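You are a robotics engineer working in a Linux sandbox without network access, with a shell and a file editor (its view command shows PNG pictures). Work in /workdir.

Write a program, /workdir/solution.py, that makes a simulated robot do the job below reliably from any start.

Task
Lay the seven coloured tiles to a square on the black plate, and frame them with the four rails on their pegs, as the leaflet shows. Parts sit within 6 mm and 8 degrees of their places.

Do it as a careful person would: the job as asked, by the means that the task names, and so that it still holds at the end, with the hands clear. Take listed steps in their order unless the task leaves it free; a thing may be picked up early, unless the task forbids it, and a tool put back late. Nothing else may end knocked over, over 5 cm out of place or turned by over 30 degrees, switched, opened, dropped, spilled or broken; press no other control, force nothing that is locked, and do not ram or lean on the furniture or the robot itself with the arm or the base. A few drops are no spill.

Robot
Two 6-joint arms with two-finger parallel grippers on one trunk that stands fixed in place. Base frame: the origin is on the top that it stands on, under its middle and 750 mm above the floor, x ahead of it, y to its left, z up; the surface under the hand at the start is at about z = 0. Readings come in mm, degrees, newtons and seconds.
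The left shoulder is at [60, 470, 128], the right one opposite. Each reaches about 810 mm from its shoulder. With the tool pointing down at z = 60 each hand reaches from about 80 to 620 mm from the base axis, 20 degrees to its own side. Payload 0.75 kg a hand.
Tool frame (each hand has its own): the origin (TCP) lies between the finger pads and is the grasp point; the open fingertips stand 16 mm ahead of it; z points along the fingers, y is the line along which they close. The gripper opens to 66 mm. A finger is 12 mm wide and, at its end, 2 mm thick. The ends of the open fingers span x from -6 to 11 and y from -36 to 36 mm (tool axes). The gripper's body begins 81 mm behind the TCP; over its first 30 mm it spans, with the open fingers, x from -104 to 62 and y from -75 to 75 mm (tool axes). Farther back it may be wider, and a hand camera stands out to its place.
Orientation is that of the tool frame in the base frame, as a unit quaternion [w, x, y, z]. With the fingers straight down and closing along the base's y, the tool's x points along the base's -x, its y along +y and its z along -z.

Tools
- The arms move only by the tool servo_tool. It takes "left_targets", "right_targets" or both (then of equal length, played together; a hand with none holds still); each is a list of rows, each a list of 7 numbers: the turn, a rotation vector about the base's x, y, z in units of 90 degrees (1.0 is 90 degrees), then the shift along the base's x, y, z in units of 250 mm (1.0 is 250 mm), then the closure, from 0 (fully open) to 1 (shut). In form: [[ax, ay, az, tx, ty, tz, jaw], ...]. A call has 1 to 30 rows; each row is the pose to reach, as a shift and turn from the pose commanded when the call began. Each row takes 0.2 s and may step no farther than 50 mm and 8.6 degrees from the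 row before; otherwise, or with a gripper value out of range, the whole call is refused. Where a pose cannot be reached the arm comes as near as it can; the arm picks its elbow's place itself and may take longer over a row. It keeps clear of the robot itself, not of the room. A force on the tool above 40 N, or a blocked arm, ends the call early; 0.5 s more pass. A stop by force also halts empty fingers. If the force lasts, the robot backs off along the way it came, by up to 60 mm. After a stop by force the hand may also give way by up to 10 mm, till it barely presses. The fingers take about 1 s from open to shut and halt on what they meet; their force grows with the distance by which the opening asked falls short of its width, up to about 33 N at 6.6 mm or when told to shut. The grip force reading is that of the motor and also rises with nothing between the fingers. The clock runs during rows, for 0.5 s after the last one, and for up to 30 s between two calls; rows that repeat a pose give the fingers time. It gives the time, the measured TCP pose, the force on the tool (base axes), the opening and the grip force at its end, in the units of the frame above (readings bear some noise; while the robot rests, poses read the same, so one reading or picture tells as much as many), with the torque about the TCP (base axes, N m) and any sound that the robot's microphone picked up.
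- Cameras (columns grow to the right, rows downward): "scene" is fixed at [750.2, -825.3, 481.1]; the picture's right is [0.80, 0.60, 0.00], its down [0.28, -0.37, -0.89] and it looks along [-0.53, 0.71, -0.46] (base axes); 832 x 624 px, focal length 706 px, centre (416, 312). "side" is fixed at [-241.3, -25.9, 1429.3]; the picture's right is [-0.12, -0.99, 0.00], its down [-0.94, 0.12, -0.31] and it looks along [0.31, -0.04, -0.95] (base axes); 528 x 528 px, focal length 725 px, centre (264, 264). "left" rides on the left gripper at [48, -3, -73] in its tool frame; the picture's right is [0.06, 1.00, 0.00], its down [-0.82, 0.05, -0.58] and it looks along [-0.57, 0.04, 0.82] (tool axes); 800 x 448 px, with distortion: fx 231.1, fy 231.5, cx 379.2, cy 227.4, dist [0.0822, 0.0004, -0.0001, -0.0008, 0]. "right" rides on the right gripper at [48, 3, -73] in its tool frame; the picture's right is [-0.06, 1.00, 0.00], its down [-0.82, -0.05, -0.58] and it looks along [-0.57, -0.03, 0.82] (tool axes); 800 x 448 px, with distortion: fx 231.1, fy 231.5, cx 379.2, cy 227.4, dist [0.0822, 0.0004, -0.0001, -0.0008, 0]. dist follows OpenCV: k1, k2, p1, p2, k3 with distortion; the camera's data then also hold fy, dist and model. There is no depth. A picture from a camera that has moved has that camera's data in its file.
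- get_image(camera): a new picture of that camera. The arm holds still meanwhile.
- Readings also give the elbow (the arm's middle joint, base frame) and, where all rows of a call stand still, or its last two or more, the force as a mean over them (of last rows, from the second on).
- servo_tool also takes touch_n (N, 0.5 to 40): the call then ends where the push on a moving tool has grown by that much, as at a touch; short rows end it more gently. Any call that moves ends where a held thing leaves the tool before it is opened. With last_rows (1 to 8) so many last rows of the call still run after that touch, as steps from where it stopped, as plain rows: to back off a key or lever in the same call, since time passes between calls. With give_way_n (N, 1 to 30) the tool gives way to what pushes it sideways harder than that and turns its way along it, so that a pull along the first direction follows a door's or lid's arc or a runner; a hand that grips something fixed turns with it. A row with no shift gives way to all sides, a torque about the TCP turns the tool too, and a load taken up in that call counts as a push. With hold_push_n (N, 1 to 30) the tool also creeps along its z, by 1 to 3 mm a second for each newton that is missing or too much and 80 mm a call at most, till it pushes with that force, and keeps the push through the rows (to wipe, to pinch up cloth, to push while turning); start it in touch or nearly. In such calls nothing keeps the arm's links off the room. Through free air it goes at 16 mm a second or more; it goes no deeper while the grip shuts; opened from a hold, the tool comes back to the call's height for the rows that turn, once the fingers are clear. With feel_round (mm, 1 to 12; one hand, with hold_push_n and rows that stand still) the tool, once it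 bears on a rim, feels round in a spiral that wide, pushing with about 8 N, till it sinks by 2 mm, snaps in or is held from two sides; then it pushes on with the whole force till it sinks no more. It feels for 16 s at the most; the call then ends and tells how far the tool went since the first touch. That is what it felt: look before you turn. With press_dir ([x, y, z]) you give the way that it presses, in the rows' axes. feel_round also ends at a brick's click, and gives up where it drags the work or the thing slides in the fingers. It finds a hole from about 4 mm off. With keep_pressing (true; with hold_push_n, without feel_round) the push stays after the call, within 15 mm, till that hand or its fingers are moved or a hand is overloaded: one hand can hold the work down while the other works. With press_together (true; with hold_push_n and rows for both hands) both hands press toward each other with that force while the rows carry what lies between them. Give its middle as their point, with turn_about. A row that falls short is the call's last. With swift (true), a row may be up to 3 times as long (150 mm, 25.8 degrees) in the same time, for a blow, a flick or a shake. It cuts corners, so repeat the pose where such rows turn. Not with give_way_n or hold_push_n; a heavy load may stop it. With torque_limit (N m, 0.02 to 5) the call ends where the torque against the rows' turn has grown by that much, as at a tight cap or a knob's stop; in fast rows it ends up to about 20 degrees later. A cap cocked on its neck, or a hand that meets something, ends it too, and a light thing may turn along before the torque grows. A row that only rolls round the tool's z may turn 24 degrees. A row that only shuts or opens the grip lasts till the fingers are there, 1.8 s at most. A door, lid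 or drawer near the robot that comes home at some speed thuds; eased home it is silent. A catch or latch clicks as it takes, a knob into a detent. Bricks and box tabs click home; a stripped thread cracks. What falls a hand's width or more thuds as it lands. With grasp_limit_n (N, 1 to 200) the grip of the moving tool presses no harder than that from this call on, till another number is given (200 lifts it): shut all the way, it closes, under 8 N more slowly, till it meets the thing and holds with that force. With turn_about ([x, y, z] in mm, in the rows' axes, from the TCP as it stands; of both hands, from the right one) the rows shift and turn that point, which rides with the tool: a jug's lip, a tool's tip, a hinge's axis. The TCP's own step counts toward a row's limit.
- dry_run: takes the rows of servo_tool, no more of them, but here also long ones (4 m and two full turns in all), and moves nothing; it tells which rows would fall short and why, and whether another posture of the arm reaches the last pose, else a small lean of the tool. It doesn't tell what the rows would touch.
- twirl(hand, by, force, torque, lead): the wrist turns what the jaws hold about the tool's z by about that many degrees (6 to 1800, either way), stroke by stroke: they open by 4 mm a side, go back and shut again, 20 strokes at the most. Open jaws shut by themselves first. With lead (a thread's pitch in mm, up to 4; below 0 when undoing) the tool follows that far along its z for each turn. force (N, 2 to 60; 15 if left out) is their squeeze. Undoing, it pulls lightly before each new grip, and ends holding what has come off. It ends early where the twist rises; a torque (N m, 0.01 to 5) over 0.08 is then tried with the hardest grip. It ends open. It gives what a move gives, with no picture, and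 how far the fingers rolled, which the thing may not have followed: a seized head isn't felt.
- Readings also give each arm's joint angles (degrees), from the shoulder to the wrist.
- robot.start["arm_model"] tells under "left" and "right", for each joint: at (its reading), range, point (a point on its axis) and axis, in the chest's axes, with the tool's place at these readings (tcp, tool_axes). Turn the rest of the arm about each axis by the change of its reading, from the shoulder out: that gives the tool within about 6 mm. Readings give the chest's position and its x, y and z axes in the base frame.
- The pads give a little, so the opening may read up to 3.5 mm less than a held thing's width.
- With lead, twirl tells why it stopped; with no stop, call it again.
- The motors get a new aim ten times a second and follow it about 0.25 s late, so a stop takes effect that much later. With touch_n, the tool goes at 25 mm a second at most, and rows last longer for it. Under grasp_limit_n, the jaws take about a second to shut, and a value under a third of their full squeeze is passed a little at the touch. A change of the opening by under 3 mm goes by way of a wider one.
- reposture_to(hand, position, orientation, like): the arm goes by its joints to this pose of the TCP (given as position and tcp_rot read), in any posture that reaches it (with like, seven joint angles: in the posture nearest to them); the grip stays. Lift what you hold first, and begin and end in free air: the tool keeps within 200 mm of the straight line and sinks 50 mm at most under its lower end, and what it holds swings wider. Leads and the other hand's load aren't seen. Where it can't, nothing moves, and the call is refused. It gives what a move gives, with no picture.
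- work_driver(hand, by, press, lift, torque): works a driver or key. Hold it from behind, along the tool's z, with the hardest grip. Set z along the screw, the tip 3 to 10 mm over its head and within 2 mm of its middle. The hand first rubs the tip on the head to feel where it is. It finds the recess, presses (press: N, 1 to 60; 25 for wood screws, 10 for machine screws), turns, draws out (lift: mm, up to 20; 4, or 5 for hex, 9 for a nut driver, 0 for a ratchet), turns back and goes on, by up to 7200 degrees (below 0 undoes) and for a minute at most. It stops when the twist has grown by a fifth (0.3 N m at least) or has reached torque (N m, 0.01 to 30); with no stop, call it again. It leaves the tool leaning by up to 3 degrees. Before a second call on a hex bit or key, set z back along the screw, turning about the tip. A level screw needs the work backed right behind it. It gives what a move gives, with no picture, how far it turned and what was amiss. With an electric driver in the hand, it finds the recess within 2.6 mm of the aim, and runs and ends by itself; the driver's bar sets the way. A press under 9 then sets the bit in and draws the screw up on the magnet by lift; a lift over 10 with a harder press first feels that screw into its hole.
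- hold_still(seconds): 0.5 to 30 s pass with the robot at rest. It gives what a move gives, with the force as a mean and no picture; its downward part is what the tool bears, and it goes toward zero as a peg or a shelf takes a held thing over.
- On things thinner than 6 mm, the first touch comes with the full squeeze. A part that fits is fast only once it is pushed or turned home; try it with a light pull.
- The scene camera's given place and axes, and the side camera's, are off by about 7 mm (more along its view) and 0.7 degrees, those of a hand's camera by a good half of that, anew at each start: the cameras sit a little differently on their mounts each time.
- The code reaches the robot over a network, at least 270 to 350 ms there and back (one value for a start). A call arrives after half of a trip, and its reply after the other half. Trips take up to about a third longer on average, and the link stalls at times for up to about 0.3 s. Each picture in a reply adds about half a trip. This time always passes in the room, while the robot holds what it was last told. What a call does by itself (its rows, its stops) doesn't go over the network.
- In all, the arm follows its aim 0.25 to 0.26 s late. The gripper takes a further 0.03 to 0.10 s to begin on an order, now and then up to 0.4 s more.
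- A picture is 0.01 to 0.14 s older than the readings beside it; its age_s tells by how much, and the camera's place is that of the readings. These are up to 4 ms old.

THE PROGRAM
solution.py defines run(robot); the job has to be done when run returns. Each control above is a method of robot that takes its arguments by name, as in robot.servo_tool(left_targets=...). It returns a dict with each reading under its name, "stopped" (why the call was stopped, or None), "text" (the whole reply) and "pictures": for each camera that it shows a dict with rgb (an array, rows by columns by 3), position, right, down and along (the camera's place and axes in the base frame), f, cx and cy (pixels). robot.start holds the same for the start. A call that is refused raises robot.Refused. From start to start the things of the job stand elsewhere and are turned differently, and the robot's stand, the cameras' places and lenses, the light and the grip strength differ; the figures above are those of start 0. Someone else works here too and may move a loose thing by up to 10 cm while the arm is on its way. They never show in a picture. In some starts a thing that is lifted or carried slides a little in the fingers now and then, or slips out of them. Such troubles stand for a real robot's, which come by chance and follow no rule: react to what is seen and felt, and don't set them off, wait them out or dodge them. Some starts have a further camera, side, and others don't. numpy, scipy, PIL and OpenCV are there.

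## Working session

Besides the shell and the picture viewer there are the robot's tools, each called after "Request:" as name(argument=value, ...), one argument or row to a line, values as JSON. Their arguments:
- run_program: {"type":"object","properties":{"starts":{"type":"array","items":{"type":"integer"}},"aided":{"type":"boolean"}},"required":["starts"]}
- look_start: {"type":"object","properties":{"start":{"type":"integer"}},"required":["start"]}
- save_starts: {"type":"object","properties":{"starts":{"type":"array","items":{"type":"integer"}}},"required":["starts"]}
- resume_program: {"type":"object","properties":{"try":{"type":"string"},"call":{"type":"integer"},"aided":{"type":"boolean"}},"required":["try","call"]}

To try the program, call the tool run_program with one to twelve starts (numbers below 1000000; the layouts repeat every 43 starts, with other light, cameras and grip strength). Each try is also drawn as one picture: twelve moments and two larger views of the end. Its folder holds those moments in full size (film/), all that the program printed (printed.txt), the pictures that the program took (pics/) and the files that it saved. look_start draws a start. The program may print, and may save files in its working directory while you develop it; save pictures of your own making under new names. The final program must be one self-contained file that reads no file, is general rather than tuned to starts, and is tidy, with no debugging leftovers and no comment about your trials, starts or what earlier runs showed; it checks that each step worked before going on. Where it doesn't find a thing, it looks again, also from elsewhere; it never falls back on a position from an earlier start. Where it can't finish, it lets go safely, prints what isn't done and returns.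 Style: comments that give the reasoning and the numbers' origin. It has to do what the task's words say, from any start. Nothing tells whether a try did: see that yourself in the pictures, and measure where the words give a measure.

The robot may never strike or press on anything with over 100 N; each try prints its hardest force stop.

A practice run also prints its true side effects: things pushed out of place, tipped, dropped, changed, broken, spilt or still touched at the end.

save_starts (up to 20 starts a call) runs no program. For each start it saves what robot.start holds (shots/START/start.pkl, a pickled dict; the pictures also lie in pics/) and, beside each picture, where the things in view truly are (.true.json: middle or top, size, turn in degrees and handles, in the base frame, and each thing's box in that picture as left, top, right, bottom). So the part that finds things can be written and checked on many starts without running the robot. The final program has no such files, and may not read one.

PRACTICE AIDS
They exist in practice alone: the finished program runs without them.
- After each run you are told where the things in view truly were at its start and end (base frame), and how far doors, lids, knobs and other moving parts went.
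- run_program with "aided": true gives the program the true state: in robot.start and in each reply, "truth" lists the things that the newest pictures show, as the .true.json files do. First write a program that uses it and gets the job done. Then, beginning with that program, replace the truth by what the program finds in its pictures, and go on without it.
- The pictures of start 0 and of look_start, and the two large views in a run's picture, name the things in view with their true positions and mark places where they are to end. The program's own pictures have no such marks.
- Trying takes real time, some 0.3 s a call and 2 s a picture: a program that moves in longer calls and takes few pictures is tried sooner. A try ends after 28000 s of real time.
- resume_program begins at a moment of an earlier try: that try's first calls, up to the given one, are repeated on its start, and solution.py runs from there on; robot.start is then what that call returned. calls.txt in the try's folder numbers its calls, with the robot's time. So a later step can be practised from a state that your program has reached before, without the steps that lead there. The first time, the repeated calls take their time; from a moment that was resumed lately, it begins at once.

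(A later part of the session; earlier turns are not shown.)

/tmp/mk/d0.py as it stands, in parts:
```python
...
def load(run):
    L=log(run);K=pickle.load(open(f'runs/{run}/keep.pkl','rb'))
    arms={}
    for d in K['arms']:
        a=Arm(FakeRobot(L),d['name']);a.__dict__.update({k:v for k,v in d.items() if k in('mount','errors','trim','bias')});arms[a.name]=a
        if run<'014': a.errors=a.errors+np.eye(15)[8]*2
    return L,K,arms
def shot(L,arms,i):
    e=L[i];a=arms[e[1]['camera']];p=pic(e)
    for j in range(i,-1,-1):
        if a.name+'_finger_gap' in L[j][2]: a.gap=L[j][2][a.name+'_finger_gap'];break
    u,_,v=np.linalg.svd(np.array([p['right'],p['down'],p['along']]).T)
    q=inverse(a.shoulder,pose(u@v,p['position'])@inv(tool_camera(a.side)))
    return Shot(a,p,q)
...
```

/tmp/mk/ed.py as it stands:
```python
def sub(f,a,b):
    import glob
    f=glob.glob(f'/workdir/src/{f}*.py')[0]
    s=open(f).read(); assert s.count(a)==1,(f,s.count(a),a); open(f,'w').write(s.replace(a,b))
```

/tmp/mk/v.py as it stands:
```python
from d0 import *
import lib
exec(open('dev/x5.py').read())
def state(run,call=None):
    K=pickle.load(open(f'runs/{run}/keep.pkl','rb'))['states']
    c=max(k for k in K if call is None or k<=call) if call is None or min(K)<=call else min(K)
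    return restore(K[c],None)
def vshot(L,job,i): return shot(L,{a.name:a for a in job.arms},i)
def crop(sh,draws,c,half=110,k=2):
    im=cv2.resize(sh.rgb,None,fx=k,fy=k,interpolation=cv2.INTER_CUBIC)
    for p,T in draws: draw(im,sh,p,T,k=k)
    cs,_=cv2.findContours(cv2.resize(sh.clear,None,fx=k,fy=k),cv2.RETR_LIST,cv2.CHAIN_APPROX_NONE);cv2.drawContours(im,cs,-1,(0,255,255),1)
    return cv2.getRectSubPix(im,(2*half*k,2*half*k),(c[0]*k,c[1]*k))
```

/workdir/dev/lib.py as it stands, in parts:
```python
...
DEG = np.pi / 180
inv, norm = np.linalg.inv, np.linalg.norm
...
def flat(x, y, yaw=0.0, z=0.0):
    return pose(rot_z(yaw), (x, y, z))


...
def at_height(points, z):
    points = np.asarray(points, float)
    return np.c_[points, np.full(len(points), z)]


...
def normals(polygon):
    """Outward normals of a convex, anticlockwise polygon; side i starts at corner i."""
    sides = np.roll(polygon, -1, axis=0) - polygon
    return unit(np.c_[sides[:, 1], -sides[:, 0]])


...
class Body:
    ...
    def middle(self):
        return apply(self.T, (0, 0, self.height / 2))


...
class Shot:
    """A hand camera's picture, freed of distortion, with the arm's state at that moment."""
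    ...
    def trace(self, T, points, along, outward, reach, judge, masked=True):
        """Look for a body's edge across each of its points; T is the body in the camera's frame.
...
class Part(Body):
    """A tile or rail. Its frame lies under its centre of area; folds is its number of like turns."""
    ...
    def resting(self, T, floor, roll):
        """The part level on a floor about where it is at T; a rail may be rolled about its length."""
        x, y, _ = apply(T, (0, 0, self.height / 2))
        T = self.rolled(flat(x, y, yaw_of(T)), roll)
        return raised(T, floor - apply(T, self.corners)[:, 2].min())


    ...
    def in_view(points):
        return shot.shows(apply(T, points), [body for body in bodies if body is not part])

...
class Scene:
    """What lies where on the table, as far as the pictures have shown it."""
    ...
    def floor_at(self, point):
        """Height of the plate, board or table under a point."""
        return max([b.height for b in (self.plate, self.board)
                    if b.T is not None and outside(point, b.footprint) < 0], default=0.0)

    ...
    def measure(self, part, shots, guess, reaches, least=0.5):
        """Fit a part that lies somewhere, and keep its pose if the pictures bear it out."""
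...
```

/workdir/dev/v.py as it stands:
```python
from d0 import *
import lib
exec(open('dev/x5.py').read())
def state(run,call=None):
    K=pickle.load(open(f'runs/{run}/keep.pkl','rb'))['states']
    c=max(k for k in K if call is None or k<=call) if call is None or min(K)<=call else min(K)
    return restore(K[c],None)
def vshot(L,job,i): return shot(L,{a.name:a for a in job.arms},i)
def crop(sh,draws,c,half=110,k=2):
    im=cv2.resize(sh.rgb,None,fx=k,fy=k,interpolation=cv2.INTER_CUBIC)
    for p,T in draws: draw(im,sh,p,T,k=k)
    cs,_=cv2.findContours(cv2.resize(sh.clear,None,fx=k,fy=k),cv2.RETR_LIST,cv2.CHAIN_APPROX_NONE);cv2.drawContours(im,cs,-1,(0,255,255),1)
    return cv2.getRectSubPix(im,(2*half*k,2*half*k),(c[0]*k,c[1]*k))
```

```bash
cd /workdir && sed -n 100,141p src/pa_fetch.py && cat src/p2_camera.py && cat dev/lay.py dev/d0.py
```

```text
                continue
            then = min(20, *(cost(arm, moved(part.T, shift) @ grasp.hand) for arm in self.arms for grasp in plain))
            for flip, pitch in product((0, np.pi), (0, 12, -12, 25, -25, 38, -38)):
                height = apply(part.T, part.corners)[:, 2].min() + 0.8 + TIP_HALF * abs(np.sin(pitch * DEG))
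                forks = (hand_pose(rot_z(heading) @ (-back, 0, max(height, 0.8)), heading + flip, pitch * DEG)
                         for back in range(12, 100, 2))
                fork = next(T for T in forks if finger_room(moved(T, centre), (FORK, FORK), [part]) > FORK_PLAY)
                start = moved(fork, centre)
                if min(finger_room(moved(start, k * shift), (FORK, FORK), others) for k in (0, 0.3, 0.6, 1)) > 2:
                    ways += [(max(cost(arm, start), cost(arm, moved(start, shift))) + abs(pitch) / 25 + length / 70 + then,
                              arm, fork, shift) for arm in self.arms]
        for effort, arm, fork, shift in cheapest(ways)[:20]:
            if effort < limit and self.allowed(arm, moved(fork, centre)):
                note("rake", part.name, arm.name, float(effort), tilt_of(fork) / DEG, fork[:3, 3], shift)
                self.rake(arm, part, fork, shift)
                self.search(part)
                return True
        return False

    def free_place(self, arm, part, hand):
        """Where this arm best leaves the part; hand is the hand's pose in the part's frame."""
        cost, home = self.planner.cost, self.scene.plate.T @ part.home
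        takers = self.takers(part, part.home)

        def stretch(arm, T):
            return 4 * ramp(abs(norm(T[:2, 3] - arm.shoulder[:2]) - 380), 90, 220)

        def remoteness(T):
            return 4 * ramp(norm(T[:2, 3]), 170, 100) + norm(T[:2, 3] - home[:2, 3]) / 200

        places = [T for yaw in np.arange(0, 360, 30) * DEG for T in self.scene.free_places(part, yaw)]
        places.sort(key=lambda T: remoteness(T) + stretch(arm, T)
                    + min((last + stretch(taker, T) for last, taker, _ in takers), default=0))
        # A rail that was taken on its side is leaned past its tipping point (34 degrees), and then falls flat.
        rolls = (50 * DEG, -50 * DEG) if tilt_of(hand) > 60 * DEG else (0,)
        rated = cheapest((remoteness(T) + min([20] + [last + cost(taker, T @ grasp.hand) for last, taker, grasp in takers])
                          + cost(arm, rest @ hand), rest) for T in places[:400]
                         for rest in (part.resting(T, T[2, 3], roll) for roll in rolls))
        for _, T in rated[:20]:
            if self.allowed(arm, T @ hand):
                return T
        raise Trouble(f"there is no free place for {part}")


# ------------------------------------------------------------------ pictures
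# The hand frame used throughout has the tool's axes, with its origin midway between
# the two fingertips' ends. Finger outline (x, y beyond the pad, z), measured in it:

TIP_HALF = 5.0
FINGER_EDGES = np.array([[[5.0, 1.6, 0], [12.0, 17.5, -35.6]],      # outer edge, camera side
                         [[5.0, 0, 0], [-5.0, 0, 0]],               # the tip's end
                         [[-5.0, 0, 0], [-25.1, 5.6, -55.6]]])      # inner edge, far side
TABLE_COLOUR = np.array([196.0, 167.0, 91.0])       # as a camera of average colour cast shows it


def finger_edges(gap, side):
    return (FINGER_EDGES + (0, gap / 2, 0)) * (1, side, 1)


def tool_camera(side):
    """The hand camera in the TCP's frame, as the robot reckons it."""
    along = unit(np.array([-0.5744, 0.0345 * side, 0.8179]))
    right = np.array([0.0604 * side, 0.9982, 0.0])
    right = unit(right - along * (right @ along))
    return pose(np.c_[right, np.cross(along, right), along], (47.5, -2.8 * side, -72.6))


class Shot:
    """A hand camera's picture, freed of distortion, with the arm's state at that moment."""

    def __init__(self, arm, picture, q):
        self.arm, self.q, self.gap = arm, q, arm.gap
        # The given centre counts from the picture's corner, OpenCV from the first pixel's middle.
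        self.f, self.centre = picture["f"], np.array([picture["cx"], picture["cy"]]) - 0.5
        K = np.array([[self.f, 0, self.centre[0]], [0, self.f, self.centre[1]], [0, 0, 1]])
        lens = K.copy()
        lens[1, 1] = picture.get("fy", self.f)
        height, width = picture["rgb"].shape[:2]
        u, v = cv2.initUndistortRectifyMap(lens, np.array(picture.get("dist", np.zeros(5)), float),
                                           None, K, (width, height), cv2.CV_32FC1)
        self.rgb = cv2.remap(np.ascontiguousarray(picture["rgb"][..., :3], np.uint8), u, v, cv2.INTER_CUBIC)
        self.lit = ((u > 2) & (u < width - 3) & (v > 2) & (v < height - 3)).astype(np.uint8)
        # Exposure changes from picture to picture; the yellow table, where it shows, is the yardstick.
        sample = np.float32(self.rgb[::5, ::5])
        hue, saturation, value = cv2.split(cv2.cvtColor(sample, cv2.COLOR_RGB2HSV))
        table = sample[(abs(hue - 44) < 11) & (abs(saturation - 0.53) < 0.18) & (value > 80)]
        self.table = np.median(table, axis=0) if len(table) > 300 else 1.15 * TABLE_COLOUR
        self.light = self.table[1] * TABLE_COLOUR[0] / TABLE_COLOUR[1]
        self.update()

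    def update(self):
        """Take the camera's place and the fingers' shadow from the arm's present calibration."""
        self.hand = self.arm.hand_at(self.q)
        self.camera = self.hand @ self.arm.mount
        hidden = np.zeros_like(self.lit)
        for side in (-1, 1):
            e = self.pixels(apply(inv(self.arm.mount), finger_edges(self.gap, side)))
            # Past the measured edges the finger is taken as wide as the picture and as long.
            low = e[2, 0] + 6 * (e[2, 1] - e[2, 0])
            far = self.centre[0] + side * 2000
            outline = [e[0, 1], e[0, 0], e[1, 0], e[1, 1], low, (far, low[1]), (far, e[0, 1, 1])]
            cv2.fillPoly(hidden, [np.int32(outline)], 1)
        self.clear = self.lit & (1 - cv2.dilate(hidden, np.ones((7, 7), np.uint8)))

    def pixels(self, points):
        """Project points that are given in the camera's frame."""
        depth = points[..., 2:]
        return np.where(depth > 5, self.f * points[..., :2] / np.maximum(depth, 5) + self.centre, -999)

    def project(self, points):
        return self.pixels(apply(inv(self.camera), points))

    def colours(self, uv):
        uv = uv.astype(np.float32)
        return cv2.remap(self.rgb.astype(np.float32), uv, None, cv2.INTER_LINEAR)

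    def sees(self, uv):
        u, v = np.rint(uv[..., 0]).astype(int), np.rint(uv[..., 1]).astype(int)
        height, width = self.clear.shape
        return (self.clear[v.clip(0, height - 1), u.clip(0, width - 1)] > 0) & \
            (u >= 0) & (u < width) & (v >= 0) & (v < height)

    def shows(self, points, bodies):
        """Which points are in the picture, with no finger and none of these bodies in front of them."""
        seen = self.sees(self.project(points))
        for body in bodies:
            if body.T is not None and seen.any() and norm(body.T[:2, 3] - points[:, :2].mean(axis=0)) < 300:
                seen &= ~body.hides(self.camera[:3, 3], points)
        return seen

    def planes(self, uv, n):
        """Normals of the planes through the lens and the image lines (point uv, normal n)."""
        return np.c_[n, -np.sum(n * (uv - self.centre), axis=1) / self.f]

    def trace(self, T, points, along, outward, reach, judge, masked=True):
        """Look for a body's edge across each of its points; T is the body in the camera's frame.

        judge(inner, outer) rates the colours on both sides of a candidate. Returns the
        indices of the points that found an edge, their planes, and how many were in view.
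        """
        uv = self.pixels(apply(T, points))
        step = self.pixels(apply(T, points + 0.1 * along)) - uv
        n = unit(np.c_[step[:, 1], -step[:, 0]])
        n *= np.sign(np.sum(n * (self.pixels(apply(T, points + 0.1 * outward)) - uv), axis=1))[:, None]
        index = np.flatnonzero(self.sees(uv) if masked else uv[:, 0] > 0)
        if not len(index):
            return index, np.zeros((0, 3)), 0
        uv, n = uv[index], n[index]
        s = np.arange(-reach - 3, reach + 3.1, 0.5)
        ray = uv[:, None] + s[:, None] * n[:, None]
        sideways = np.c_[n[:, 1], -n[:, 0]][:, None]
        profile = self.colours(np.vstack([ray - sideways, ray, ray + sideways]))
        profile = profile.reshape(3, len(uv), -1, 3).mean(axis=0)
        slope = norm(profile[:, 7:-3] - profile[:, 3:-7], axis=2)
        rating = judge(profile[:, :-10], profile[:, 10:])
        s, rows = s[5:-5], np.arange(len(uv))
        peak = (slope >= np.roll(slope, 1, axis=1)) & (slope >= np.roll(slope, -1, axis=1)) & (slope > 8)
        score = (np.sqrt(slope) * rating * peak / (1 + (s / (1.5 * reach)) ** 2))[:, 1:-1]
        best = score.argmax(axis=1) + 1
        a, b, c = (slope[rows, best + k] for k in (-1, 0, 1))
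        found = uv + (s[best] + 0.25 * (a - c) / np.minimum(a - 2 * b + c, -1e-6))[:, None] * n
        good = (score.max(axis=1) > 0) & (rating[rows, best] > 0.3)
        if masked:
            good &= self.sees(found)
        return index[good], self.planes(found[good], n[good]), len(index)


def ramp(value, low, high):
    return np.clip((value - low) / (high - low), 0, 1)


def fit_pose(T, sightings, prior, doubt, scale):
    """Move the body pose T until its points lie in the planes in which they were seen.

    A sighting is (shot, camera pose, body points, planes, weights). doubt is the prior's
    covariance, in the body's axes; scale is the miss in pixels that halves a
    point's say. Returns the pose, its information matrix and the misses in pixels.
    """
    for _ in range(5):
        rows, misses, weights = [np.zeros((0, 6))], [np.zeros(0)], [np.zeros(0)]
        for shot, camera, points, planes, weight in sightings:
            M = inv(camera) @ T
            seen = apply(M, points)
            gain = shot.f / np.maximum(seen[:, 2], 5)
            miss = np.sum(planes * seen, axis=1) * gain
            n = (planes * gain[:, None] - np.outer(miss * gain / shot.f, (0, 0, 1))) @ M[:3, :3]
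            rows.append(np.c_[n, np.cross(points, n)])
            misses.append(miss)
            weights.append(weight / (1 + (miss / scale) ** 2))
        J, miss, w = np.vstack(rows), np.concatenate(misses), np.concatenate(weights)
        information = J.T @ (J * w[:, None]) / scale ** 2
        pull = J.T @ (w * miss) / scale ** 2 + inv(doubt) @ twist_of(inv(prior) @ T)
        T = T @ twist(-np.linalg.solve(information + inv(doubt), pull))
    return T, information, miss


def spread(xy, z, tilt, yaw):
    """A pose's covariance, from standard deviations in mm and degrees."""
    return np.diag([xy, xy, z, tilt * DEG, tilt * DEG, yaw * DEG]) ** 2


def find_mount(shots, nominal):
    """The camera's pose in the hand frame, from the outlines of the dark fingers."""
    def judge(inner, outer):
        return ramp(outer.max(axis=-1) - inner.max(axis=-1), 25, 60) * (np.ptp(inner, axis=-1) < 45)

    T = prior = inv(nominal)
    for reach, scale in ((24, 8), (14, 4), (7, 2), (3, 0.7), (2, 0.4)):
        sightings, wanted = [], 0
        for shot in shots:
            for side in (-1, 1):
                outwards = ((1, 0, 0), (0, -side, 0), (0, -side, 0))
                for (a, b), last, outward in zip(finger_edges(shot.gap, side), (0.5, 0.85, 0.7), outwards):
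                    points = a + np.linspace(0.15, last, 10)[:, None] * (b - a)
                    index, planes, count = shot.trace(T, points, unit(b - a), np.array(outward), reach, judge, False)
                    sightings.append((shot, np.eye(4), points[index], planes, np.ones(len(index))))
                    wanted += count
        T, _, miss = fit_pose(T, sightings, prior, spread(4, 5, 0.35, 0.35), scale)
    if np.sum(abs(miss) < 1) < 0.4 * wanted:
        raise Trouble("the fingers are not where the hand camera should see them")
    return inv(T)
from u import *
import json
REF={'pink':((118,287),32,(134.85-1.5,281.9-1),173.6),'blue':((447,363),-65,(440.1-1.5,347-1),166.1),'yellow':((173,-157),155,(166.5-1.5,-159.7-1),-63.5),
 'orange':((236,274),-6,(231.7-1.5,280-1),135.4),'red':((199,-88),-95,(199,-88),91.4),'purple':((379,229),-99,(382-1.5,233.2-1),131.7),'green':((126,125),-174,(126,125),51)}
OFF={k:inv(flat(*c,a*DEG))@flat(*m,b*DEG) for k,(c,a,m,b) in REF.items()}
NAMES={'large triangle tile':['pink','blue'],'small triangle tile':['yellow','orange'],'parallelogram tile':['red'],'medium triangle tile':['purple'],'square tile':['green']}
def things(s):
    lists=[json.load(open(f))['things'] for f in sorted(glob.glob(f'shots/{s}/pics/*.true.json'))]
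    lists.sort(key=lambda l:-sum('tile' in x['name'] for x in l))
    out={}
    for l in lists:
        for x in l:
            if 'size' in x and x['centre'] not in [y['centre'] for y in out.get(x['name'],[])]: out.setdefault(x['name'],[]).append(x)
    return out
def layout(s):
    th=things(s);P={}
    for n,names in NAMES.items():
        for x,k in zip(th.get(n,[]),names):
            P[k]=flat(*x['centre'][:2],x['yaw']*DEG,max(0,round(x['centre'][2]-3)))@OFF[k]
    rails=[]
    for x in th['frame rail']:
        span=x['foot_top_z'][1]-x['foot_top_z'][0]
        rails.append((flat(*x['centre'][:2],x['yaw']*DEG,x['centre'][2]-6),x['tilt'],span))
    return th,P,rails
if __name__=='__main__':
    for s in range(43):
        th,P,rails=layout(s);o=[]
        for k,T in list(P.items())+[('rail',r[0]) for r in rails]:
            for side in (1,-1):
                d=T[:2,3]-(60,470*side)
                if norm(d)<200:
                    g=grasps_of(Part(k))[0];ax=(T@g.hand)[:2,1];b=np.arctan2(d[1],d[0])
                    o.append(f"{k} r{norm((T@g.hand)[:2,3]-(60,470*side)):.0f} b{b/DEG*side:.0f} yaw{wrap(np.arctan2(ax[1],ax[0])-np.pi/2-b,np.pi)/DEG*side:.0f}")
        if len(P)<7 or len(rails)<4: o.append(f'only {len(P)} {len(rails)}')
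        if o: print(s,*o,sep=' | ')
from u import *
class FakeRobot:
    def __init__(s,L): s.start=L[0][2]
def load(run):
    L=log(run);K=pickle.load(open(f'runs/{run}/keep.pkl','rb'))
    arms={}
    for d in K['arms']:
        a=Arm(FakeRobot(L),d['name']);a.__dict__.update({k:v for k,v in d.items() if k in('mount','errors','trim','bias')});arms[a.name]=a
        if run<'014': a.errors=a.errors+np.eye(15)[8]*2
    return L,K,arms
def shot(L,arms,i):
    e=L[i];a=arms[e[1]['camera']];p=pic(e)
    for j in range(i,-1,-1):
        if a.name+'_finger_gap' in L[j][2]: a.gap=L[j][2][a.name+'_finger_gap'];break
    u,_,v=np.linalg.svd(np.array([p['right'],p['down'],p['along']]).T)
    q=inverse(a.shoulder,pose(u@v,p['position'])@inv(tool_camera(a.side)))
    return Shot(a,p,q)
RUNS=['012_start%d'%s for s in (9,16,36,45,29,14,23,6,24,13,42,18)]+['011_start10']
def set_tint(L,K,arms):
    S={i:shot(L,arms,i) for i,t in K['tags'].items() if t=='survey'}
    for a in arms.values():
        t=np.median([s.table/s.table[1] for s in S.values() if s.arm is a],axis=0);a.tint=t/(TABLE_COLOUR/TABLE_COLOUR[1])
    return S
def draw(im,sh,part,T,col=(255,255,255),k=1):
    for f in (at_height(part.outline,part.height),at_height(part.outline,0))[:1+part.is_rail]:
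        uv=sh.project(apply(T,f));cv2.polylines(im,[np.int32(((uv+.5)*k-.5)*16)],True,col,1,cv2.LINE_AA,4)
    if part.is_rail:
        for h in HOLES:
            uv=sh.project(apply(T,at_height([h+HOLE_RADIUS*rot_z(a)[:2,0] for a in np.arange(16)*np.pi/8],12)));cv2.polylines(im,[np.int32(((uv+.5)*k-.5)*16)],True,col,1,cv2.LINE_AA,4)
def truth_all(L):
    th={}
    for e in L:
        t=e[2].get('truth') or []
        for x in (t['things'] if isinstance(t,dict) else t):
            if 'size' in x: th[(x['name'],tuple(x['centre']))]=x
    return list(th.values())
```

```bash
cd /workdir && cat dev/u.py | head -40; cat > dev/re.py.txt <<'E'
E
rm dev/re.py.txt
cat > dev/rq.py <<'E'
# evaluate Scene.measure on close views of rails
from v import *
import sys,collections
D=pickle.load(open('dev/rd.pkl','rb'))
print(D[0])
c=collections.Counter((r,k,x['tilt'],tuple(x['centre'])) for r,_,k,x in D if x['tilt']>0)
for k,v in c.items(): print(k,v)
E
cd /workdir && python3 dev/rq.py; cat build.sh; grep -n "def note" -A12 dev/x5.py
```

```text
import sys,pickle,glob; sys.path.insert(0,'dev')
from lib import *
np.set_printoptions(precision=2,suppress=True,linewidth=200)
def log(run): return pickle.load(open(f'runs/{run}/log.pkl','rb'))
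def pic(e):
    p=dict(list(e[2]['pictures'].values())[0]);p['rgb']=cv2.imdecode(p['png'],1);return p
def sheet(ims,cols,scale=1,name='v/a.png'):
    ims=[cv2.resize(np.uint8(np.clip(i,0,255)),None,fx=scale,fy=scale,interpolation=cv2.INTER_AREA if scale<1 else cv2.INTER_CUBIC) for i in ims]
    while len(ims)%cols: ims.append(ims[0]*0)
    cv2.imwrite(name,np.vstack([np.hstack(ims[i:i+cols]) for i in range(0,len(ims),cols)])[:,:,::-1])
def joints(L,name):
    """(call, commanded q, read q, rows) per servo call of one arm"""
    side=1 if name=='left' else -1;sh=np.array([60,470*side,128.])
    rq=lambda r:np.array(r[name+'_joint angles'])[[0,1,3,4,5,6]]*DEG*(-side,1,1,-side,1,-side)
    C=forward(sh,rq(L[0][2]));out=[]
    for i,e in enumerate(L):
        if e[0]=='servo_tool' and name+'_targets' in e[1]:
            Ts=[pose(turn(np.array(r[:3])*90*DEG)@C[:3,:3],C[:3,3]+np.array(r[3:6])*250) for r in e[1][name+'_targets']];C=Ts[-1]
            out.append((i,inverse(sh,C)/DEG,rq(e[2])/DEG,np.array([inverse(sh,T) for T in Ts])/DEG,e[2]))
    return out
('025_start13', 71, 1, {'name': 'frame rail', 'centre': [315.0, -310.0, 16.0], 'size': [146.0, 18.0, 12.0], 'yaw': -90.0, 'tilt': 0, 'foot_top_z': [10.0, 22.0], 'box': [-96, 96, 139, 143]})
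('025_start13', 2, 39, (366.0, -420.0, 10.0)) 4
('025_start15', 3, 6, (514.0, -314.0, 13.0)) 3
('025_start18', 0, 90, (383.0, -91.0, 9.0)) 7
('025_start18', 3, 9, (478.0, -303.0, 16.0)) 3
('025_start21', 0, 7, (275.0, -113.0, 14.0)) 7
('025_start23', 1, 21, (423.0, -308.0, 15.0)) 7
('025_start23', 2, 8, (492.0, -224.0, 16.0)) 4
('030_start131', 3, 36, (504.0, -291.0, 10.0)) 6
('030_start134', 3, 6, (520.0, -343.0, 13.0)) 2
('030_start142', 2, 39, (366.0, -420.0, 10.0)) 7
('030_start147', 3, 9, (478.0, -303.0, 16.0)) 3
('030_start147', 0, 90, (383.0, -91.0, 9.0)) 7
('030_start148', 1, 21, (177.0, -114.0, 9.0)) 4
('030_start152', 1, 21, (423.0, -308.0, 15.0)) 7
('030_start152', 2, 8, (492.0, -224.0, 16.0)) 7
#!/bin/bash
# usage: build.sh [experiment file]  -> dev build; build.sh final -> clean build
cd /workdir
if [ "$1" = final ]; then cat src/p*.py | grep -v -E '^ *(note|keep)\(' > solution.py; else cat src/p*.py $1 dev/rec.py > solution.py; fi
cat src/p*.py > dev/lib.py; printf '\ndef note(*a): print(*[np.round(x,2) if isinstance(x,(float,np.ndarray)) else x for x in a])\n' >> dev/lib.py
python3 -m py_compile solution.py
```

```bash
cd /workdir && cat > dev/rq.py <<'E'
# evaluate Scene.measure on close views of rails
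from v import *
import sys,collections,lib
D=pickle.load(open('dev/rd.pkl','rb'))
notes=[]
lib.note=lambda *a: notes.append(a)
import os
if not os.path.exists('dev/rd2.pkl'):
    out=[];Ls={}
    for r,c,k,x in D:
        if r not in Ls: Ls={r:log(r)}
        job=state(r,c);sh=vshot(Ls[r],job,c)
        out.append((r,c,k,x,sh.q,sh.gap,sh.arm.name,Ls[r][c]))
    pickle.dump(out,open('dev/rd2.pkl','wb'))
D=pickle.load(open('dev/rd2.pkl','rb'))
sel=sys.argv[1] if len(sys.argv)>1 else 'all'
rng=np.random.default_rng(0);res=collections.defaultdict(list);cache={}
for r,c,k,x,q,gap,name,e in D:
    if sel=='tilt' and x['tilt']==0 or sel=='flat' and x['tilt']>0: continue
    job=state(r,c);arm=[a for a in job.arms if a.name==name][0];arm.gap=gap;sh=Shot(arm,pic(e),q);sc=job.scene
    cand=[p for p in sc.rails if p.T is not None and norm(p.middle[:2]-x['centre'][:2])<25]
    rail=cand[0] if cand else Part('rail')
    if not cand:
        for p in sc.rails:
            if p.T is None: rail=p
    base=rail.T if cand else flat(*x['centre'][:2],x['yaw']*DEG)
    base=rail.resting(base,sc.floor_at(base[:2,3]),0)
    rail.laid=False
    notes.clear();ok=sc.measure(rail,[sh],base,(14,8,4,2,2));n=notes[-1]
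    t=n[5];good=abs(t-x['tilt'])<max(3,0.2*x['tilt'])
    res[x['tilt']].append((ok and good,ok and not good))
    if not(ok and good) or '-v' in sys.argv: print(r,c,'true',x['tilt'],'ok' if ok else 'REJ','' if good else 'WRONG','tilt %.1f sup %.2f doubt %.1f'%(t,n[6],n[7]),n[8],'dist %.0f'%norm(sh.camera[:3,3]-base[:3,3]))
for t,v in sorted(res.items()): print(t,len(v),'right',sum(a for a,b in v),'wrongly accepted',sum(b for a,b in v))
E
./build.sh dev/x5.py; time python3 dev/rq.py
```

```text
025_start13 756 true 39 ok WRONG tilt 0.0 sup 0.68 doubt 0.6 [0.38 0.48 0.49 0.24 0.68 0.67] dist 157
025_start13 993 true 0 REJ WRONG tilt 74.8 sup 0.90 doubt 4.9 [0.67 0.65 0.23 0.72 0.68 0.68] dist 160
025_start15 679 true 6 ok WRONG tilt 33.6 sup 0.79 doubt 0.4 [0.53 0.61 0.42 0.38 0.25 0.23] dist 186
025_start18 73 true 90 ok WRONG tilt 12.6 sup 0.71 doubt 0.9 [0.41 0.4  0.34 0.22 0.34 0.33] dist 224
025_start18 139 true 9 ok WRONG tilt 4.8 sup 0.79 doubt 1.1 [0.73 0.49 0.41 0.51 0.3  0.3 ] dist 180
025_start18 467 true 90 REJ WRONG tilt 0.0 sup 0.46 doubt 0.5 [ 0.16 -0.02 -0.    0.12  0.46  0.42] dist 244
025_start18 681 true 90 REJ WRONG tilt 0.0 sup 0.47 doubt 0.8 [0.29 0.37 0.36 0.36 0.47 0.38] dist 246
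025_start18 693 true 90 REJ WRONG tilt 0.0 sup 0.46 doubt 0.7 [0.3  0.43 0.38 0.05 0.46 0.17] dist 250
025_start21 103 true 0 REJ  tilt 0.0 sup 0.00 doubt 5.9 [-0.3  -0.42 -0.42 -0.42  0.    0.  ] dist 127
025_start21 119 true 7 ok WRONG tilt 15.5 sup 0.85 doubt 0.5 [0.77 0.46 0.71 0.64 0.18 0.16] dist 193
025_start21 352 true 7 ok WRONG tilt 3.1 sup 0.71 doubt 1.1 [0.65 0.26 0.63 0.43 0.38 0.41] dist 209
025_start21 361 true 7 ok WRONG tilt 20.0 sup 0.89 doubt 0.7 [0.78 0.65 0.73 0.66 0.42 0.1 ] dist 232
025_start21 375 true 7 REJ WRONG tilt 44.0 sup 1.00 doubt 7.2 [0.58 0.82 0.44 0.82 0.27 0.13] dist 238
025_start21 490 true 7 ok WRONG tilt 0.0 sup 0.96 doubt 0.7 [0.62 0.18 0.14 0.38 0.31 0.66] dist 205
025_start21 495 true 7 ok WRONG tilt 20.5 sup 0.77 doubt 0.7 [0.66 0.61 0.52 0.44 0.31 0.31] dist 218
025_start23 74 true 21 ok WRONG tilt 5.8 sup 0.97 doubt 0.5 [0.91 0.44 0.79 0.65 0.56 0.56] dist 231
025_start23 108 true 21 ok WRONG tilt 34.1 sup 0.93 doubt 2.6 [0.75 0.75 0.6  0.7  0.43 0.43] dist 186
025_start23 475 true 21 REJ WRONG tilt 0.0 sup 0.00 doubt 7.7 [-0.06 -0.18 -0.18 -0.18 -0.3  -0.3 ] dist 227
025_start23 479 true 21 ok WRONG tilt 4.8 sup 0.70 doubt 0.2 [0.64 0.35 0.56 0.64 0.22 0.3 ] dist 224
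025_start23 666 true 21 REJ WRONG tilt 0.0 sup 0.00 doubt 7.7 [-0.06 -0.18 -0.18 -0.18 -0.3  -0.3 ] dist 232
025_start23 668 true 21 ok WRONG tilt 15.3 sup 0.84 doubt 0.8 [0.76 0.4  0.36 0.31 0.43 0.1 ] dist 169
025_start7 444 true 0 REJ  tilt 0.0 sup 0.00 doubt 5.9 [-0.3  -0.42 -0.42 -0.42  0.    0.  ] dist 199
025_start7 487 true 0 REJ  tilt 0.0 sup 0.00 doubt 5.9 [-0.3  -0.42 -0.42 -0.42  0.    0.  ] dist 237
025_start7 487 true 0 REJ  tilt 0.0 sup 0.00 doubt 5.9 [-0.3  -0.42 -0.42 -0.42  0.    0.  ] dist 256
025_start7 491 true 0 REJ  tilt 0.0 sup 0.00 doubt 5.9 [-0.3  -0.42 -0.42 -0.42  0.    0.  ] dist 194
025_start7 491 true 0 REJ  tilt 0.0 sup 0.00 doubt 5.9 [-0.3  -0.42 -0.42 -0.42  0.    0.  ] dist 218
025_start7 777 true 0 REJ  tilt 0.0 sup 0.00 doubt 5.9 [-0.3  -0.42 -0.42 -0.42  0.    0.  ] dist 220
025_start7 777 true 0 REJ  tilt 0.0 sup 0.00 doubt 5.9 [-0.3  -0.42 -0.42 -0.42  0.    0.  ] dist 243
025_start7 855 true 0 REJ  tilt 0.0 sup 0.00 doubt 5.9 [-0.3  -0.42 -0.42 -0.42  0.    0.  ] dist 220
025_start7 855 true 0 REJ  tilt 0.0 sup 0.00 doubt 5.9 [-0.3  -0.42 -0.42 -0.42  0.    0.  ] dist 242
025_start7 868 true 0 REJ  tilt 0.0 sup 0.00 doubt 5.9 [-0.3  -0.42 -0.42 -0.42  0.    0.  ] dist 214
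025_start7 871 true 0 REJ  tilt 0.0 sup 0.00 doubt 5.9 [-0.3  -0.42 -0.42 -0.42  0.    0.  ] dist 161
025_start7 878 true 0 REJ  tilt 0.0 sup 0.00 doubt 5.9 [-0.3  -0.42 -0.42 -0.42  0.    0.  ] dist 265
025_start7 946 true 0 REJ  tilt 0.0 sup 0.00 doubt 5.9 [-0.3  -0.42 -0.42 -0.42  0.    0.  ] dist 157
030_start131 477 true 36 REJ WRONG tilt 77.0 sup 0.78 doubt 7.0 [0.38 0.31 0.26 0.6  0.13 0.48] dist 225
030_start131 630 true 0 REJ WRONG tilt 67.7 sup 0.97 doubt 5.5 [0.1  0.16 0.55 0.55 0.35 0.55] dist 249
030_start131 654 true 36 REJ WRONG tilt 77.5 sup 0.92 doubt 4.5 [0.47 0.33 0.25 0.5  0.17 0.4 ] dist 222
030_start131 831 true 36 REJ WRONG tilt 2.1 sup 0.47 doubt 0.8 [0.41 0.33 0.29 0.38 0.16 0.3 ] dist 225
030_start131 984 true 0 REJ WRONG tilt 67.4 sup 0.97 doubt 5.6 [0.06 0.12 0.53 0.55 0.26 0.48] dist 250
030_start131 1008 true 36 REJ WRONG tilt 4.5 sup 0.44 doubt 0.7 [0.38 0.38 0.29 0.38 0.14 0.36] dist 223
030_start131 1184 true 36 REJ WRONG tilt 0.8 sup 0.49 doubt 0.8 [0.43 0.32 0.28 0.38 0.14 0.32] dist 218
030_start131 1361 true 36 REJ WRONG tilt 77.6 sup 0.82 doubt 4.7 [0.37 0.28 0.26 0.4  0.1  0.4 ] dist 221
030_start132 71 true 0 REJ  tilt 0.0 sup 0.00 doubt 5.9 [-0.3  -0.42 -0.42 -0.42  0.    0.  ] dist 152
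030_start132 412 true 0 REJ WRONG tilt 90.0 sup 1.00 doubt 4.1 [0.59 0.34 0.5  0.58 0.36 0.88] dist 161
030_start134 101 true 6 ok WRONG tilt 2.6 sup 0.89 doubt 3.1 [0.83 0.68 0.75 0.69 0.56 0.59] dist 205
030_start136 843 true 0 ok WRONG tilt 89.9 sup 0.88 doubt 2.2 [0.44 0.24 0.27 0.48 0.74 0.76] dist 200
030_start136 1022 true 0 ok WRONG tilt 89.9 sup 0.91 doubt 1.6 [0.42 0.24 0.24 0.48 0.72 0.79] dist 199
030_start142 721 true 39 ok WRONG tilt 0.0 sup 0.62 doubt 0.4 [0.36 0.56 0.26 0.27 0.62 0.62] dist 185
030_start142 723 true 39 ok WRONG tilt 0.0 sup 0.66 doubt 0.6 [0.42 0.48 0.2  0.22 0.66 0.66] dist 153
030_start142 743 true 39 ok WRONG tilt 0.0 sup 0.56 doubt 0.4 [0.36 0.55 0.25 0.28 0.56 0.56] dist 226
030_start142 747 true 39 ok WRONG tilt 0.0 sup 0.65 doubt 0.4 [0.36 0.56 0.29 0.24 0.65 0.63] dist 184
030_start142 749 true 39 ok WRONG tilt 0.0 sup 0.62 doubt 0.3 [0.35 0.52 0.23 0.32 0.62 0.62] dist 162
030_start147 520 true 9 ok WRONG tilt 5.6 sup 0.97 doubt 0.9 [0.91 0.36 0.51 0.49 0.3  0.27] dist 175
030_start147 586 true 90 REJ  tilt 90.0 sup 1.00 doubt 4.1 [ 0.35  0.16 -0.1   0.58  0.63  0.88] dist 165
030_start147 596 true 90 REJ  tilt 90.0 sup 1.00 doubt 6.7 [0.37 0.27 0.31 0.58 0.39 0.46] dist 232
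030_start147 611 true 90 REJ  tilt 90.0 sup 1.00 doubt 4.1 [0.35 0.19 0.12 0.58 0.64 0.88] dist 166
030_start147 628 true 90 REJ  tilt 90.0 sup 1.00 doubt 4.1 [ 0.41  0.21 -0.02  0.58  0.67  0.88] dist 166
030_start148 73 true 21 ok WRONG tilt 9.1 sup 0.86 doubt 0.3 [0.8  0.79 0.56 0.19 0.41 0.4 ] dist 234
030_start148 469 true 21 ok WRONG tilt 0.1 sup 0.56 doubt 0.2 [0.4  0.41 0.18 0.08 0.56 0.56] dist 171
030_start150 71 true 0 REJ  tilt 0.0 sup 0.11 doubt 1.0 [-0.19 -0.36 -0.34 -0.37  0.11  0.1 ] dist 160
030_start152 74 true 0 REJ WRONG tilt 79.8 sup 1.00 doubt 5.3 [0.19 0.53 0.51 0.58 0.49 0.28] dist 248
030_start152 80 true 0 REJ WRONG tilt 80.4 sup 0.95 doubt 5.5 [0.21 0.48 0.49 0.53 0.44 0.25] dist 249
030_start152 84 true 21 ok WRONG tilt 5.4 sup 0.96 doubt 0.5 [0.9  0.58 0.57 0.61 0.5  0.54] dist 197
030_start152 84 true 8 REJ WRONG tilt 76.0 sup 0.83 doubt 4.4 [ 0.2   0.1   0.2   0.65 -0.08  0.07] dist 189
030_start152 517 true 8 ok WRONG tilt 0.1 sup 1.00 doubt 2.1 [ 0.94 -0.18  0.12 -0.18  0.7   0.7 ] dist 208
030_start152 691 true 8 ok WRONG tilt 0.1 sup 1.00 doubt 2.1 [ 0.94  0.37  0.07 -0.18  0.7   0.7 ] dist 208
030_start152 875 true 8 ok WRONG tilt 0.1 sup 1.00 doubt 2.1 [ 0.94 -0.18  0.12 -0.18  0.7   0.7 ] dist 208
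0 171 right 147 wrongly accepted 2
6 5 right 3 wrongly accepted 2
7 7 right 1 wrongly accepted 5
8 11 right 7 wrongly accepted 3
9 6 right 4 wrongly accepted 2
21 18 right 9 wrongly accepted 7
36 6 right 0 wrongly accepted 0
39 11 right 5 wrongly accepted 6
90 14 right 6 wrongly accepted 1
real	1m52.021s
user	1m39.744s
sys	0m3.788s
```

```bash
cd /workdir && cat dev/nt.sh; grep -n -E "TROUBLE|closed|fetch|relocate" runs/030_start142/notes.txt | cut -c1-170 | tail -50; grep -n -E "TROUBLE|relocate" runs/025_start13/notes.txt | cut -c1-170
```

```text
#!/bin/bash
# usage: nt.sh run from to [pattern to drop]
awk -v a=$2 -v b=$3 '{n=substr($1,2)+0; if(n>=a&&n<=b)print}' /workdir/runs/$1/notes.txt | grep -v -E "${4:-^$}" | cut -c1-${5:-150}
527:[342] relocate yellow right 24.0 0.0 to [ 140.  -107.5    0. ] 30.0
550:[355] TROUBLE the right hand does not come down where it should
588:[365] relocate yellow left 24.0 0.0 to [265.  55.   0.] 180.0
614:[381] TROUBLE the left hand does not come down where it should
653:[392] relocate yellow right 25.5 1.5 to [ 140.  -107.5    0. ] 30.0
661:[394] TROUBLE seen from close by, the yellow tile needs another grasp
699:[404] relocate yellow right 25.5 1.5 to [ 140.  -107.5    0. ] 30.0
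707:[406] TROUBLE seen from close by, the yellow tile needs another grasp
745:[416] relocate yellow left 25.5 1.5 to [265.  55.   0.] 180.0
754:[419] TROUBLE seen from close by, the yellow tile needs another grasp
793:[430] relocate yellow right 25.5 1.5 to [ 140.  -107.5    0. ] 30.0
809:[438]   closed 30.3 30.46
821:[447] fetch yellow right 1.56 1.5
829:[458]   closed 30.3 30.46
881:[475] fetch orange left 2.62 0.0
889:[485]   closed 30.3 30.46
981:[517] relocate red right 3.58 3.12 to [ 140. -145.    0.] 30.0
987:[525]   closed 30.3 31.6
994:[534] fetch red right 0.0 0.0
1000:[543]   closed 30.3 31.6
1014:[548] TROUBLE the right hand was stopped on its way down: stopped in row 8 (right hand): the held thing left the tool; the commanded pose is now the measured one
1015:[550] TROUBLE the red tile slipped out of the fingers
1063:[560] fetch purple left 0.0 0.0
1071:[569]   closed 43.3 43.71
1159:[590] fetch green left 0.02 0.0
1166:[599]   closed 43.7 44.85
1482:[674] fetch rail right 2.07 0.0
1488:[683]   closed 17.0 18.0
1625:[721] fetch rail right 4.45 0.0
1628:[723] TROUBLE seen from close by, a rail needs another grasp
1675:[729] fetch rail right 3.7 2.5
1679:[733] TROUBLE a rail is no longer where it was
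1734:[747] fetch rail right 4.65 0.0
1737:[749] TROUBLE seen from close by, a rail needs another grasp
1784:[756] fetch rail right 2.96 1.5
1788:[760] TROUBLE a rail is no longer where it was
1843:[774] fetch rail right 5.96 1.5
1846:[776] TROUBLE seen from close by, a rail needs another grasp
1893:[782] fetch rail right 3.56 2.5
1897:[786] TROUBLE a rail is no longer where it was
1952:[800] fetch rail right 5.96 1.5
1955:[802] TROUBLE seen from close by, a rail needs another grasp
2002:[808] fetch rail right 3.6 2.5
2006:[812] TROUBLE a rail is no longer where it was
2061:[826] fetch rail right 6.14 1.5
2064:[828] TROUBLE seen from close by, a rail needs another grasp
2111:[835] fetch rail right 3.5 2.5
2115:[839] TROUBLE a rail is no longer where it was
2170:[853] fetch rail right 6.13 1.5
2173:[855] TROUBLE seen from close by, a rail needs another grasp
148:[123] relocate pink left 0.0 0.0 to [227.5  67.5   0. ] -90.0
270:[200] relocate blue left 0.0 0.0 to [215.   67.5   0. ] 0.0
280:[212] TROUBLE the blue tile slipped out of the fingers
310:[225] relocate blue left 0.0 0.0 to [227.5  67.5   0. ] 0.0
487:[318] relocate yellow right 5.89 2.0 to [ 140.  -107.5    0. ] 30.0
490:[320] TROUBLE seen from close by, the yellow tile needs another grasp
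554:[345] relocate yellow left 5.89 2.0 to [265.  55.   0.] 180.0
557:[347] TROUBLE seen from close by, the yellow tile needs another grasp
592:[361] relocate yellow left 6.55 3.12 to [265.  55.   0.] 180.0
599:[371] TROUBLE the fingers did not close on the yellow tile
635:[387] relocate yellow right 6.43 3.5 to [ 140.  -107.5    0. ] 30.0
647:[402] TROUBLE the right hand was stopped on its way down: stopped in row 5 (right hand): the held thing left the tool; the commanded pose is now the measured one
648:[404] TROUBLE the yellow tile slipped out of the fingers
781:[462] TROUBLE the orange tile slipped out of the fingers
832:[485] TROUBLE the orange tile slipped out of the fingers
1069:[576] relocate red right 3.35 1.85 to [ 140. -145.    0.] 30.0
1640:[756] TROUBLE seen from close by, a rail needs another grasp
1789:[802] TROUBLE a rail slipped out of the fingers
1854:[829] TROUBLE a rail slipped out of the fingers
2134:[894] TROUBLE the pink tile and the blue tile and the yellow tile and the orange tile and the red tile and the purple tile and the green tile and a rail and a rail a
2236:[946] TROUBLE a rail slipped out of the fingers
2279:[983] TROUBLE the right hand was stopped on its way down: stopped in row 13 (right hand): the held thing left the tool; the commanded pose is now the measured one
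2280:[985] TROUBLE a rail slipped out of the fingers
2287:[991] relocate rail right 2.03 0.0 to [ 415. -445.    0.] 0.0
2297:[1001] TROUBLE the fingers did not close on a rail
2298:[1003] relocate rail right 2.15 2.0 to [ 477.5 -407.5    0. ] 60.0
2317:[1024] TROUBLE a rail is no longer where it was
2448:[1112] TROUBLE a rail left the proper place
2457:[1119] relocate rail right 1.68 0.0 to [ 352.5 -182.5    0. ] 180.0
2476:[1140] TROUBLE a rail is no longer where it was
2498:[1149] TROUBLE a rail is no longer where it was
2519:[1157] TROUBLE seen from close by, a rail needs another grasp
2652:[1263] TROUBLE a rail does not go onto its pegs
2793:[1381] TROUBLE a rail does not go onto its pegs
2874:[1450] TROUBLE a rail left the proper place
2875:[1452] relocate rail right 2.06 2.0 to [ 402.5 -495.     0. ] 90.0
2967:[1532] TROUBLE a rail left the proper place
2968:[1534] relocate rail right 2.34 2.0 to [ 477.5 -407.5    0. ] 60.0
2981:[1547] TROUBLE a rail slipped out of the fingers
2994:[1559] TROUBLE a rail is no longer where it was
3144:[1682] TROUBLE a rail does not go onto its pegs
3198:[1731] TROUBLE a rail left the proper place
3271:[1790] TROUBLE a rail left the proper place
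```

```bash
cd /workdir && cat dev/ed.py && sed -n 1,205p src/p1_geometry.py | grep -n "class Body" -A62
```

```text
def sub(f,a,b):
    import glob
    f=glob.glob(f'/workdir/src/{f}*.py')[0]
    s=open(f).read(); assert s.count(a)==1,(f,s.count(a),a); open(f,'w').write(s.replace(a,b))
135:class Body:
136-    """A convex prism that stands on z = 0 of its frame; T is its pose, None while unknown."""
137-
138-    def __init__(self, outline, height, T=None):
139-        self.outline, self.height, self.T = outline, height, T
140-        n = normals(outline)
141-        self.normals = np.vstack([at_height(n, 0), (0, 0, 1), (0, 0, -1)])
142-        self.offsets = np.r_[np.sum(outline * n, axis=1), height, 0]
143-        self.corners = np.vstack([at_height(outline, 0), at_height(outline, height)])
144-
145-    def beyond(self, points):
146-        """How far points lie beyond each face."""
147-        return apply(inv(self.T), points) @ self.normals.T - self.offsets
148-
149-    def hides(self, eye, points):
150-        """Whether the body, grown sideways by a millimetre, lies between the eye and each point."""
151-        start, end = (self.beyond(p) - (self.normals[:, 2] == 0) for p in (eye, points))
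152-        t = start / np.where(abs(start - end) < 1e-9, 1e-9, start - end)
153-        enter = np.where(start > end, t, 0).max(axis=-1).clip(0)
154-        leave = np.where(start <= end, t, 1).min(axis=-1)
155-        return (enter < leave) & ((1 - enter) * norm(points - eye, axis=-1) > 2)
156-
157-    @property
158-    def footprint(self):
159-        return hull(apply(self.T, self.corners))
160-
161-    @property
162-    def top(self):
163-        return apply(self.T, self.corners)[:, 2].max()
164-
165-    @property
166-    def middle(self):
167-        return apply(self.T, (0, 0, self.height / 2))
168-
169-
170-DOWN = pose(rot_y(np.pi))
171-
172-
173-def hand_pose(position, yaw, pitch=0.0, roll=0.0):
174-    """Fingers down, the camera looking toward yaw; pitch leans them that way too."""
175-    return pose(rot_z(yaw) @ rot_y(np.pi - pitch) @ rot_x(roll), position)
176-
177-
178-# ---------------------------------------------------------------- kinematics
179-# Link sizes and joint ranges are those of robot.start["arm_model"].
180-
181-UPPER_ARM = np.array([59.55, 0.0, 300.0])
182-FOREARM, WRIST_TO_TCP, TCP_TO_TIP = 300.0, 199.7, 16.0
183-JOINT_LOW = np.array([-170, -100, 24, -170, 8, -168]) * DEG     # elbow: 13 deg short of straight
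184-JOINT_HIGH = np.array([170, 67, 172, 170, 123, 168]) * DEG
185-
186-
187-def forward(shoulder, q):
188-    R = rot_z(q[0]) @ rot_y(q[1])
189-    p = shoulder + R @ UPPER_ARM
190-    R = R @ rot_y(q[2])
191-    p = p + R[:, 2] * FOREARM
192-    R = R @ rot_z(q[3]) @ rot_y(q[4]) @ rot_z(q[5])
193-    return pose(R, p + R[:, 2] * WRIST_TO_TCP)
194-
195-
196-def inverse(shoulder, T):
197-    """Elbow-up joint angles for a TCP pose; out of reach, the arm comes out straight."""
```

```bash
cd /workdir && cat > /tmp/e.py <<'E'
import sys; sys.path.insert(0,'dev')
from ed import sub
sub('p5','''        points, sides = [], []
        for i, (a, b) in enumerate(zip(self.outline, np.roll(self.outline, -1, axis=0))):
            length = norm(b - a)
            for t in np.linspace(3.5, length - 3.5, int(np.clip(length / 3.5, 3, 20))) / length:
                points.append(a + t * (b - a))
                sides.append(i)
        self.samples, self.sample_sides = np.array(points), np.array(sides)
''','''        # Points along the edges, each with the two faces that meet there; faces -2 and -1 are top and bottom.
        edges = []
        for i, (a, b) in enumerate(zip(self.outline, np.roll(self.outline, -1, axis=0))):
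            length = norm(b - a)
            for t in np.linspace(3.5, length - 3.5, int(np.clip(length / 3.5, 3, 20))) / length:
                edges += [((*(a + t * (b - a)), z), (i, face)) for z, face in ((self.height, -2), (0, -1))]
            if self.is_rail:
                edges += [((*b, z), (i, (i + 1) % 4)) for z in (3, 6, 9)]
        self.edge_points, self.edge_faces = map(np.array, zip(*edges))
        self.samples = self.edge_points[self.edge_faces[:, 1] == -2, :2]
''')
sub('p5','''    points, outward = [], []
    for face, z in ((-2, part.height), (-1, 0.0)):
        chosen = facing[part.sample_sides] != facing[face] if silhouette else np.full(len(part.samples), z > 0)
        points.append(at_height(part.samples[chosen], z))
        outward.append(part.normals[part.sample_sides[chosen]] + silhouette * part.normals[face])
    points, outward = np.vstack(points), np.vstack(outward)
    # Where something nearer to the camera comes close to an edge, its outline would pass for that edge.
    clear = in_view(points) & in_view(points + 2.5 * outward * (1, 1, 0) * np.sign((eye - points) * outward @ (1, 1, 0))[:, None])
    points, outward, wanted = points[clear], outward[clear], clear.sum()
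''','''    points, (side, face) = part.edge_points, part.edge_faces.T
    along, outward = np.cross(part.normals[side], part.normals[face]), part.normals[side] + silhouette * part.normals[face]
    # Where something nearer to the camera comes close to an edge, its outline would pass for that edge.
    nearer = outward * (1, 1, 0) * np.sign((eye - points) * outward @ (1, 1, 0))[:, None]
    clear = (facing[side] != facing[face] if silhouette else face == -2) & in_view(points) & in_view(points + 2.5 * nearer)
    points, along, outward, wanted = points[clear], along[clear], outward[clear], clear.sum()
''')
sub('p5','''    own = np.median(rgb, axis=0)

    def along(outward):
        return np.cross((0, 0, 1), outward)

    index, planes, _ = shot.trace(M, points, along(outward), outward, reach,''','''    own = np.median(rgb, axis=0)
    index, planes, _ = shot.trace(M, points, along, outward, reach,''')
sub('p5','''        index, planes, count = shot.trace(M, points, along(outward), outward, min(reach, 4),''','''        index, planes, count = shot.trace(M, points, np.cross((0, 0, 1), outward), outward, min(reach, 4),''')
E
python3 /tmp/e.py; grep -n "sample_sides\|\.samples" src/*.py dev/x5.py dev/mock.py; cat dev/x5.py
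```

```text
src/p5_parts.py:70:        self.samples = self.edge_points[self.edge_faces[:, 1] == -2, :2]
src/p5_parts.py:114:    inner = at_height(np.vstack([0.3 * part.samples, 0.7 * part.samples]), part.height / (1 + (T[2, 2] < 0.9)))
src/p5_parts.py:140:    points = apply(part.T, at_height(np.vstack([0.4 * part.samples, 0.8 * part.samples]), part.height))

def keep(job):
    """development: state to resume from"""
    robots = [a.robot for a in job.arms]
    for a in job.arms: a.robot = None
    def enc(o):
        if isinstance(o, (Job, Arm, Scene, Planner, Body, Grid, Grasp)):
            if id(o) not in memo:
                memo[id(o)] = None; memo[id(o)] = (type(o).__name__, {k: enc(v) for k, v in o.__dict__.items() if k != "grasps"})
            return ('@', id(o))
        if isinstance(o, dict): return {'__d': [(enc(k), enc(v)) for k, v in o.items()]}
        if isinstance(o, list): return [enc(v) for v in o]
        if isinstance(o, set): return {'__s': [enc(v) for v in o]}
        if isinstance(o, np.ndarray) and o.size > 200000: return None
        return o
    memo = {}; root = enc(job)
    KEEP.setdefault('states', {})[len(REC.log) - 1 + KEEP.get('base', 0)] = pickle.dumps((root, memo))
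    for a, r in zip(job.arms, robots): a.robot = r
    note('KEPT')
def restore(data, robot):
    root, memo = pickle.loads(data)
    objs = {i: globals()[c].__new__(globals()[c]) for i, (c, _) in memo.items()}
    def dec(o):
        if isinstance(o, tuple) and len(o) == 2 and isinstance(o[0], str) and o[0] == '@': return objs[o[1]]
        if isinstance(o, dict): return {dec(k): dec(v) for k, v in o['__d']} if '__d' in o else {dec(v) for v in o['__s']}
        if isinstance(o, list): return [dec(v) for v in o]
        return o
    for i, (c, d) in memo.items(): objs[i].__dict__.update({k: dec(v) for k, v in d.items()})
    job = dec(root); job.scene.grid = Scene().grid; job.grasps = {p: grasps_of(p) for p in job.scene.parts}
    for a in job.arms: a.robot = robot
    for p in job.scene.parts:
        fresh = Part(p.name).__dict__
        p.__dict__.update({k: v for k, v in fresh.items() if k not in p.__dict__ or k in ('corners', 'outline', 'offsets', 'samples')})
    job.__dict__.update({k: v for k, v in getattr(Job, 'DEFAULTS', {}).items() if k not in job.__dict__})
    return job
```

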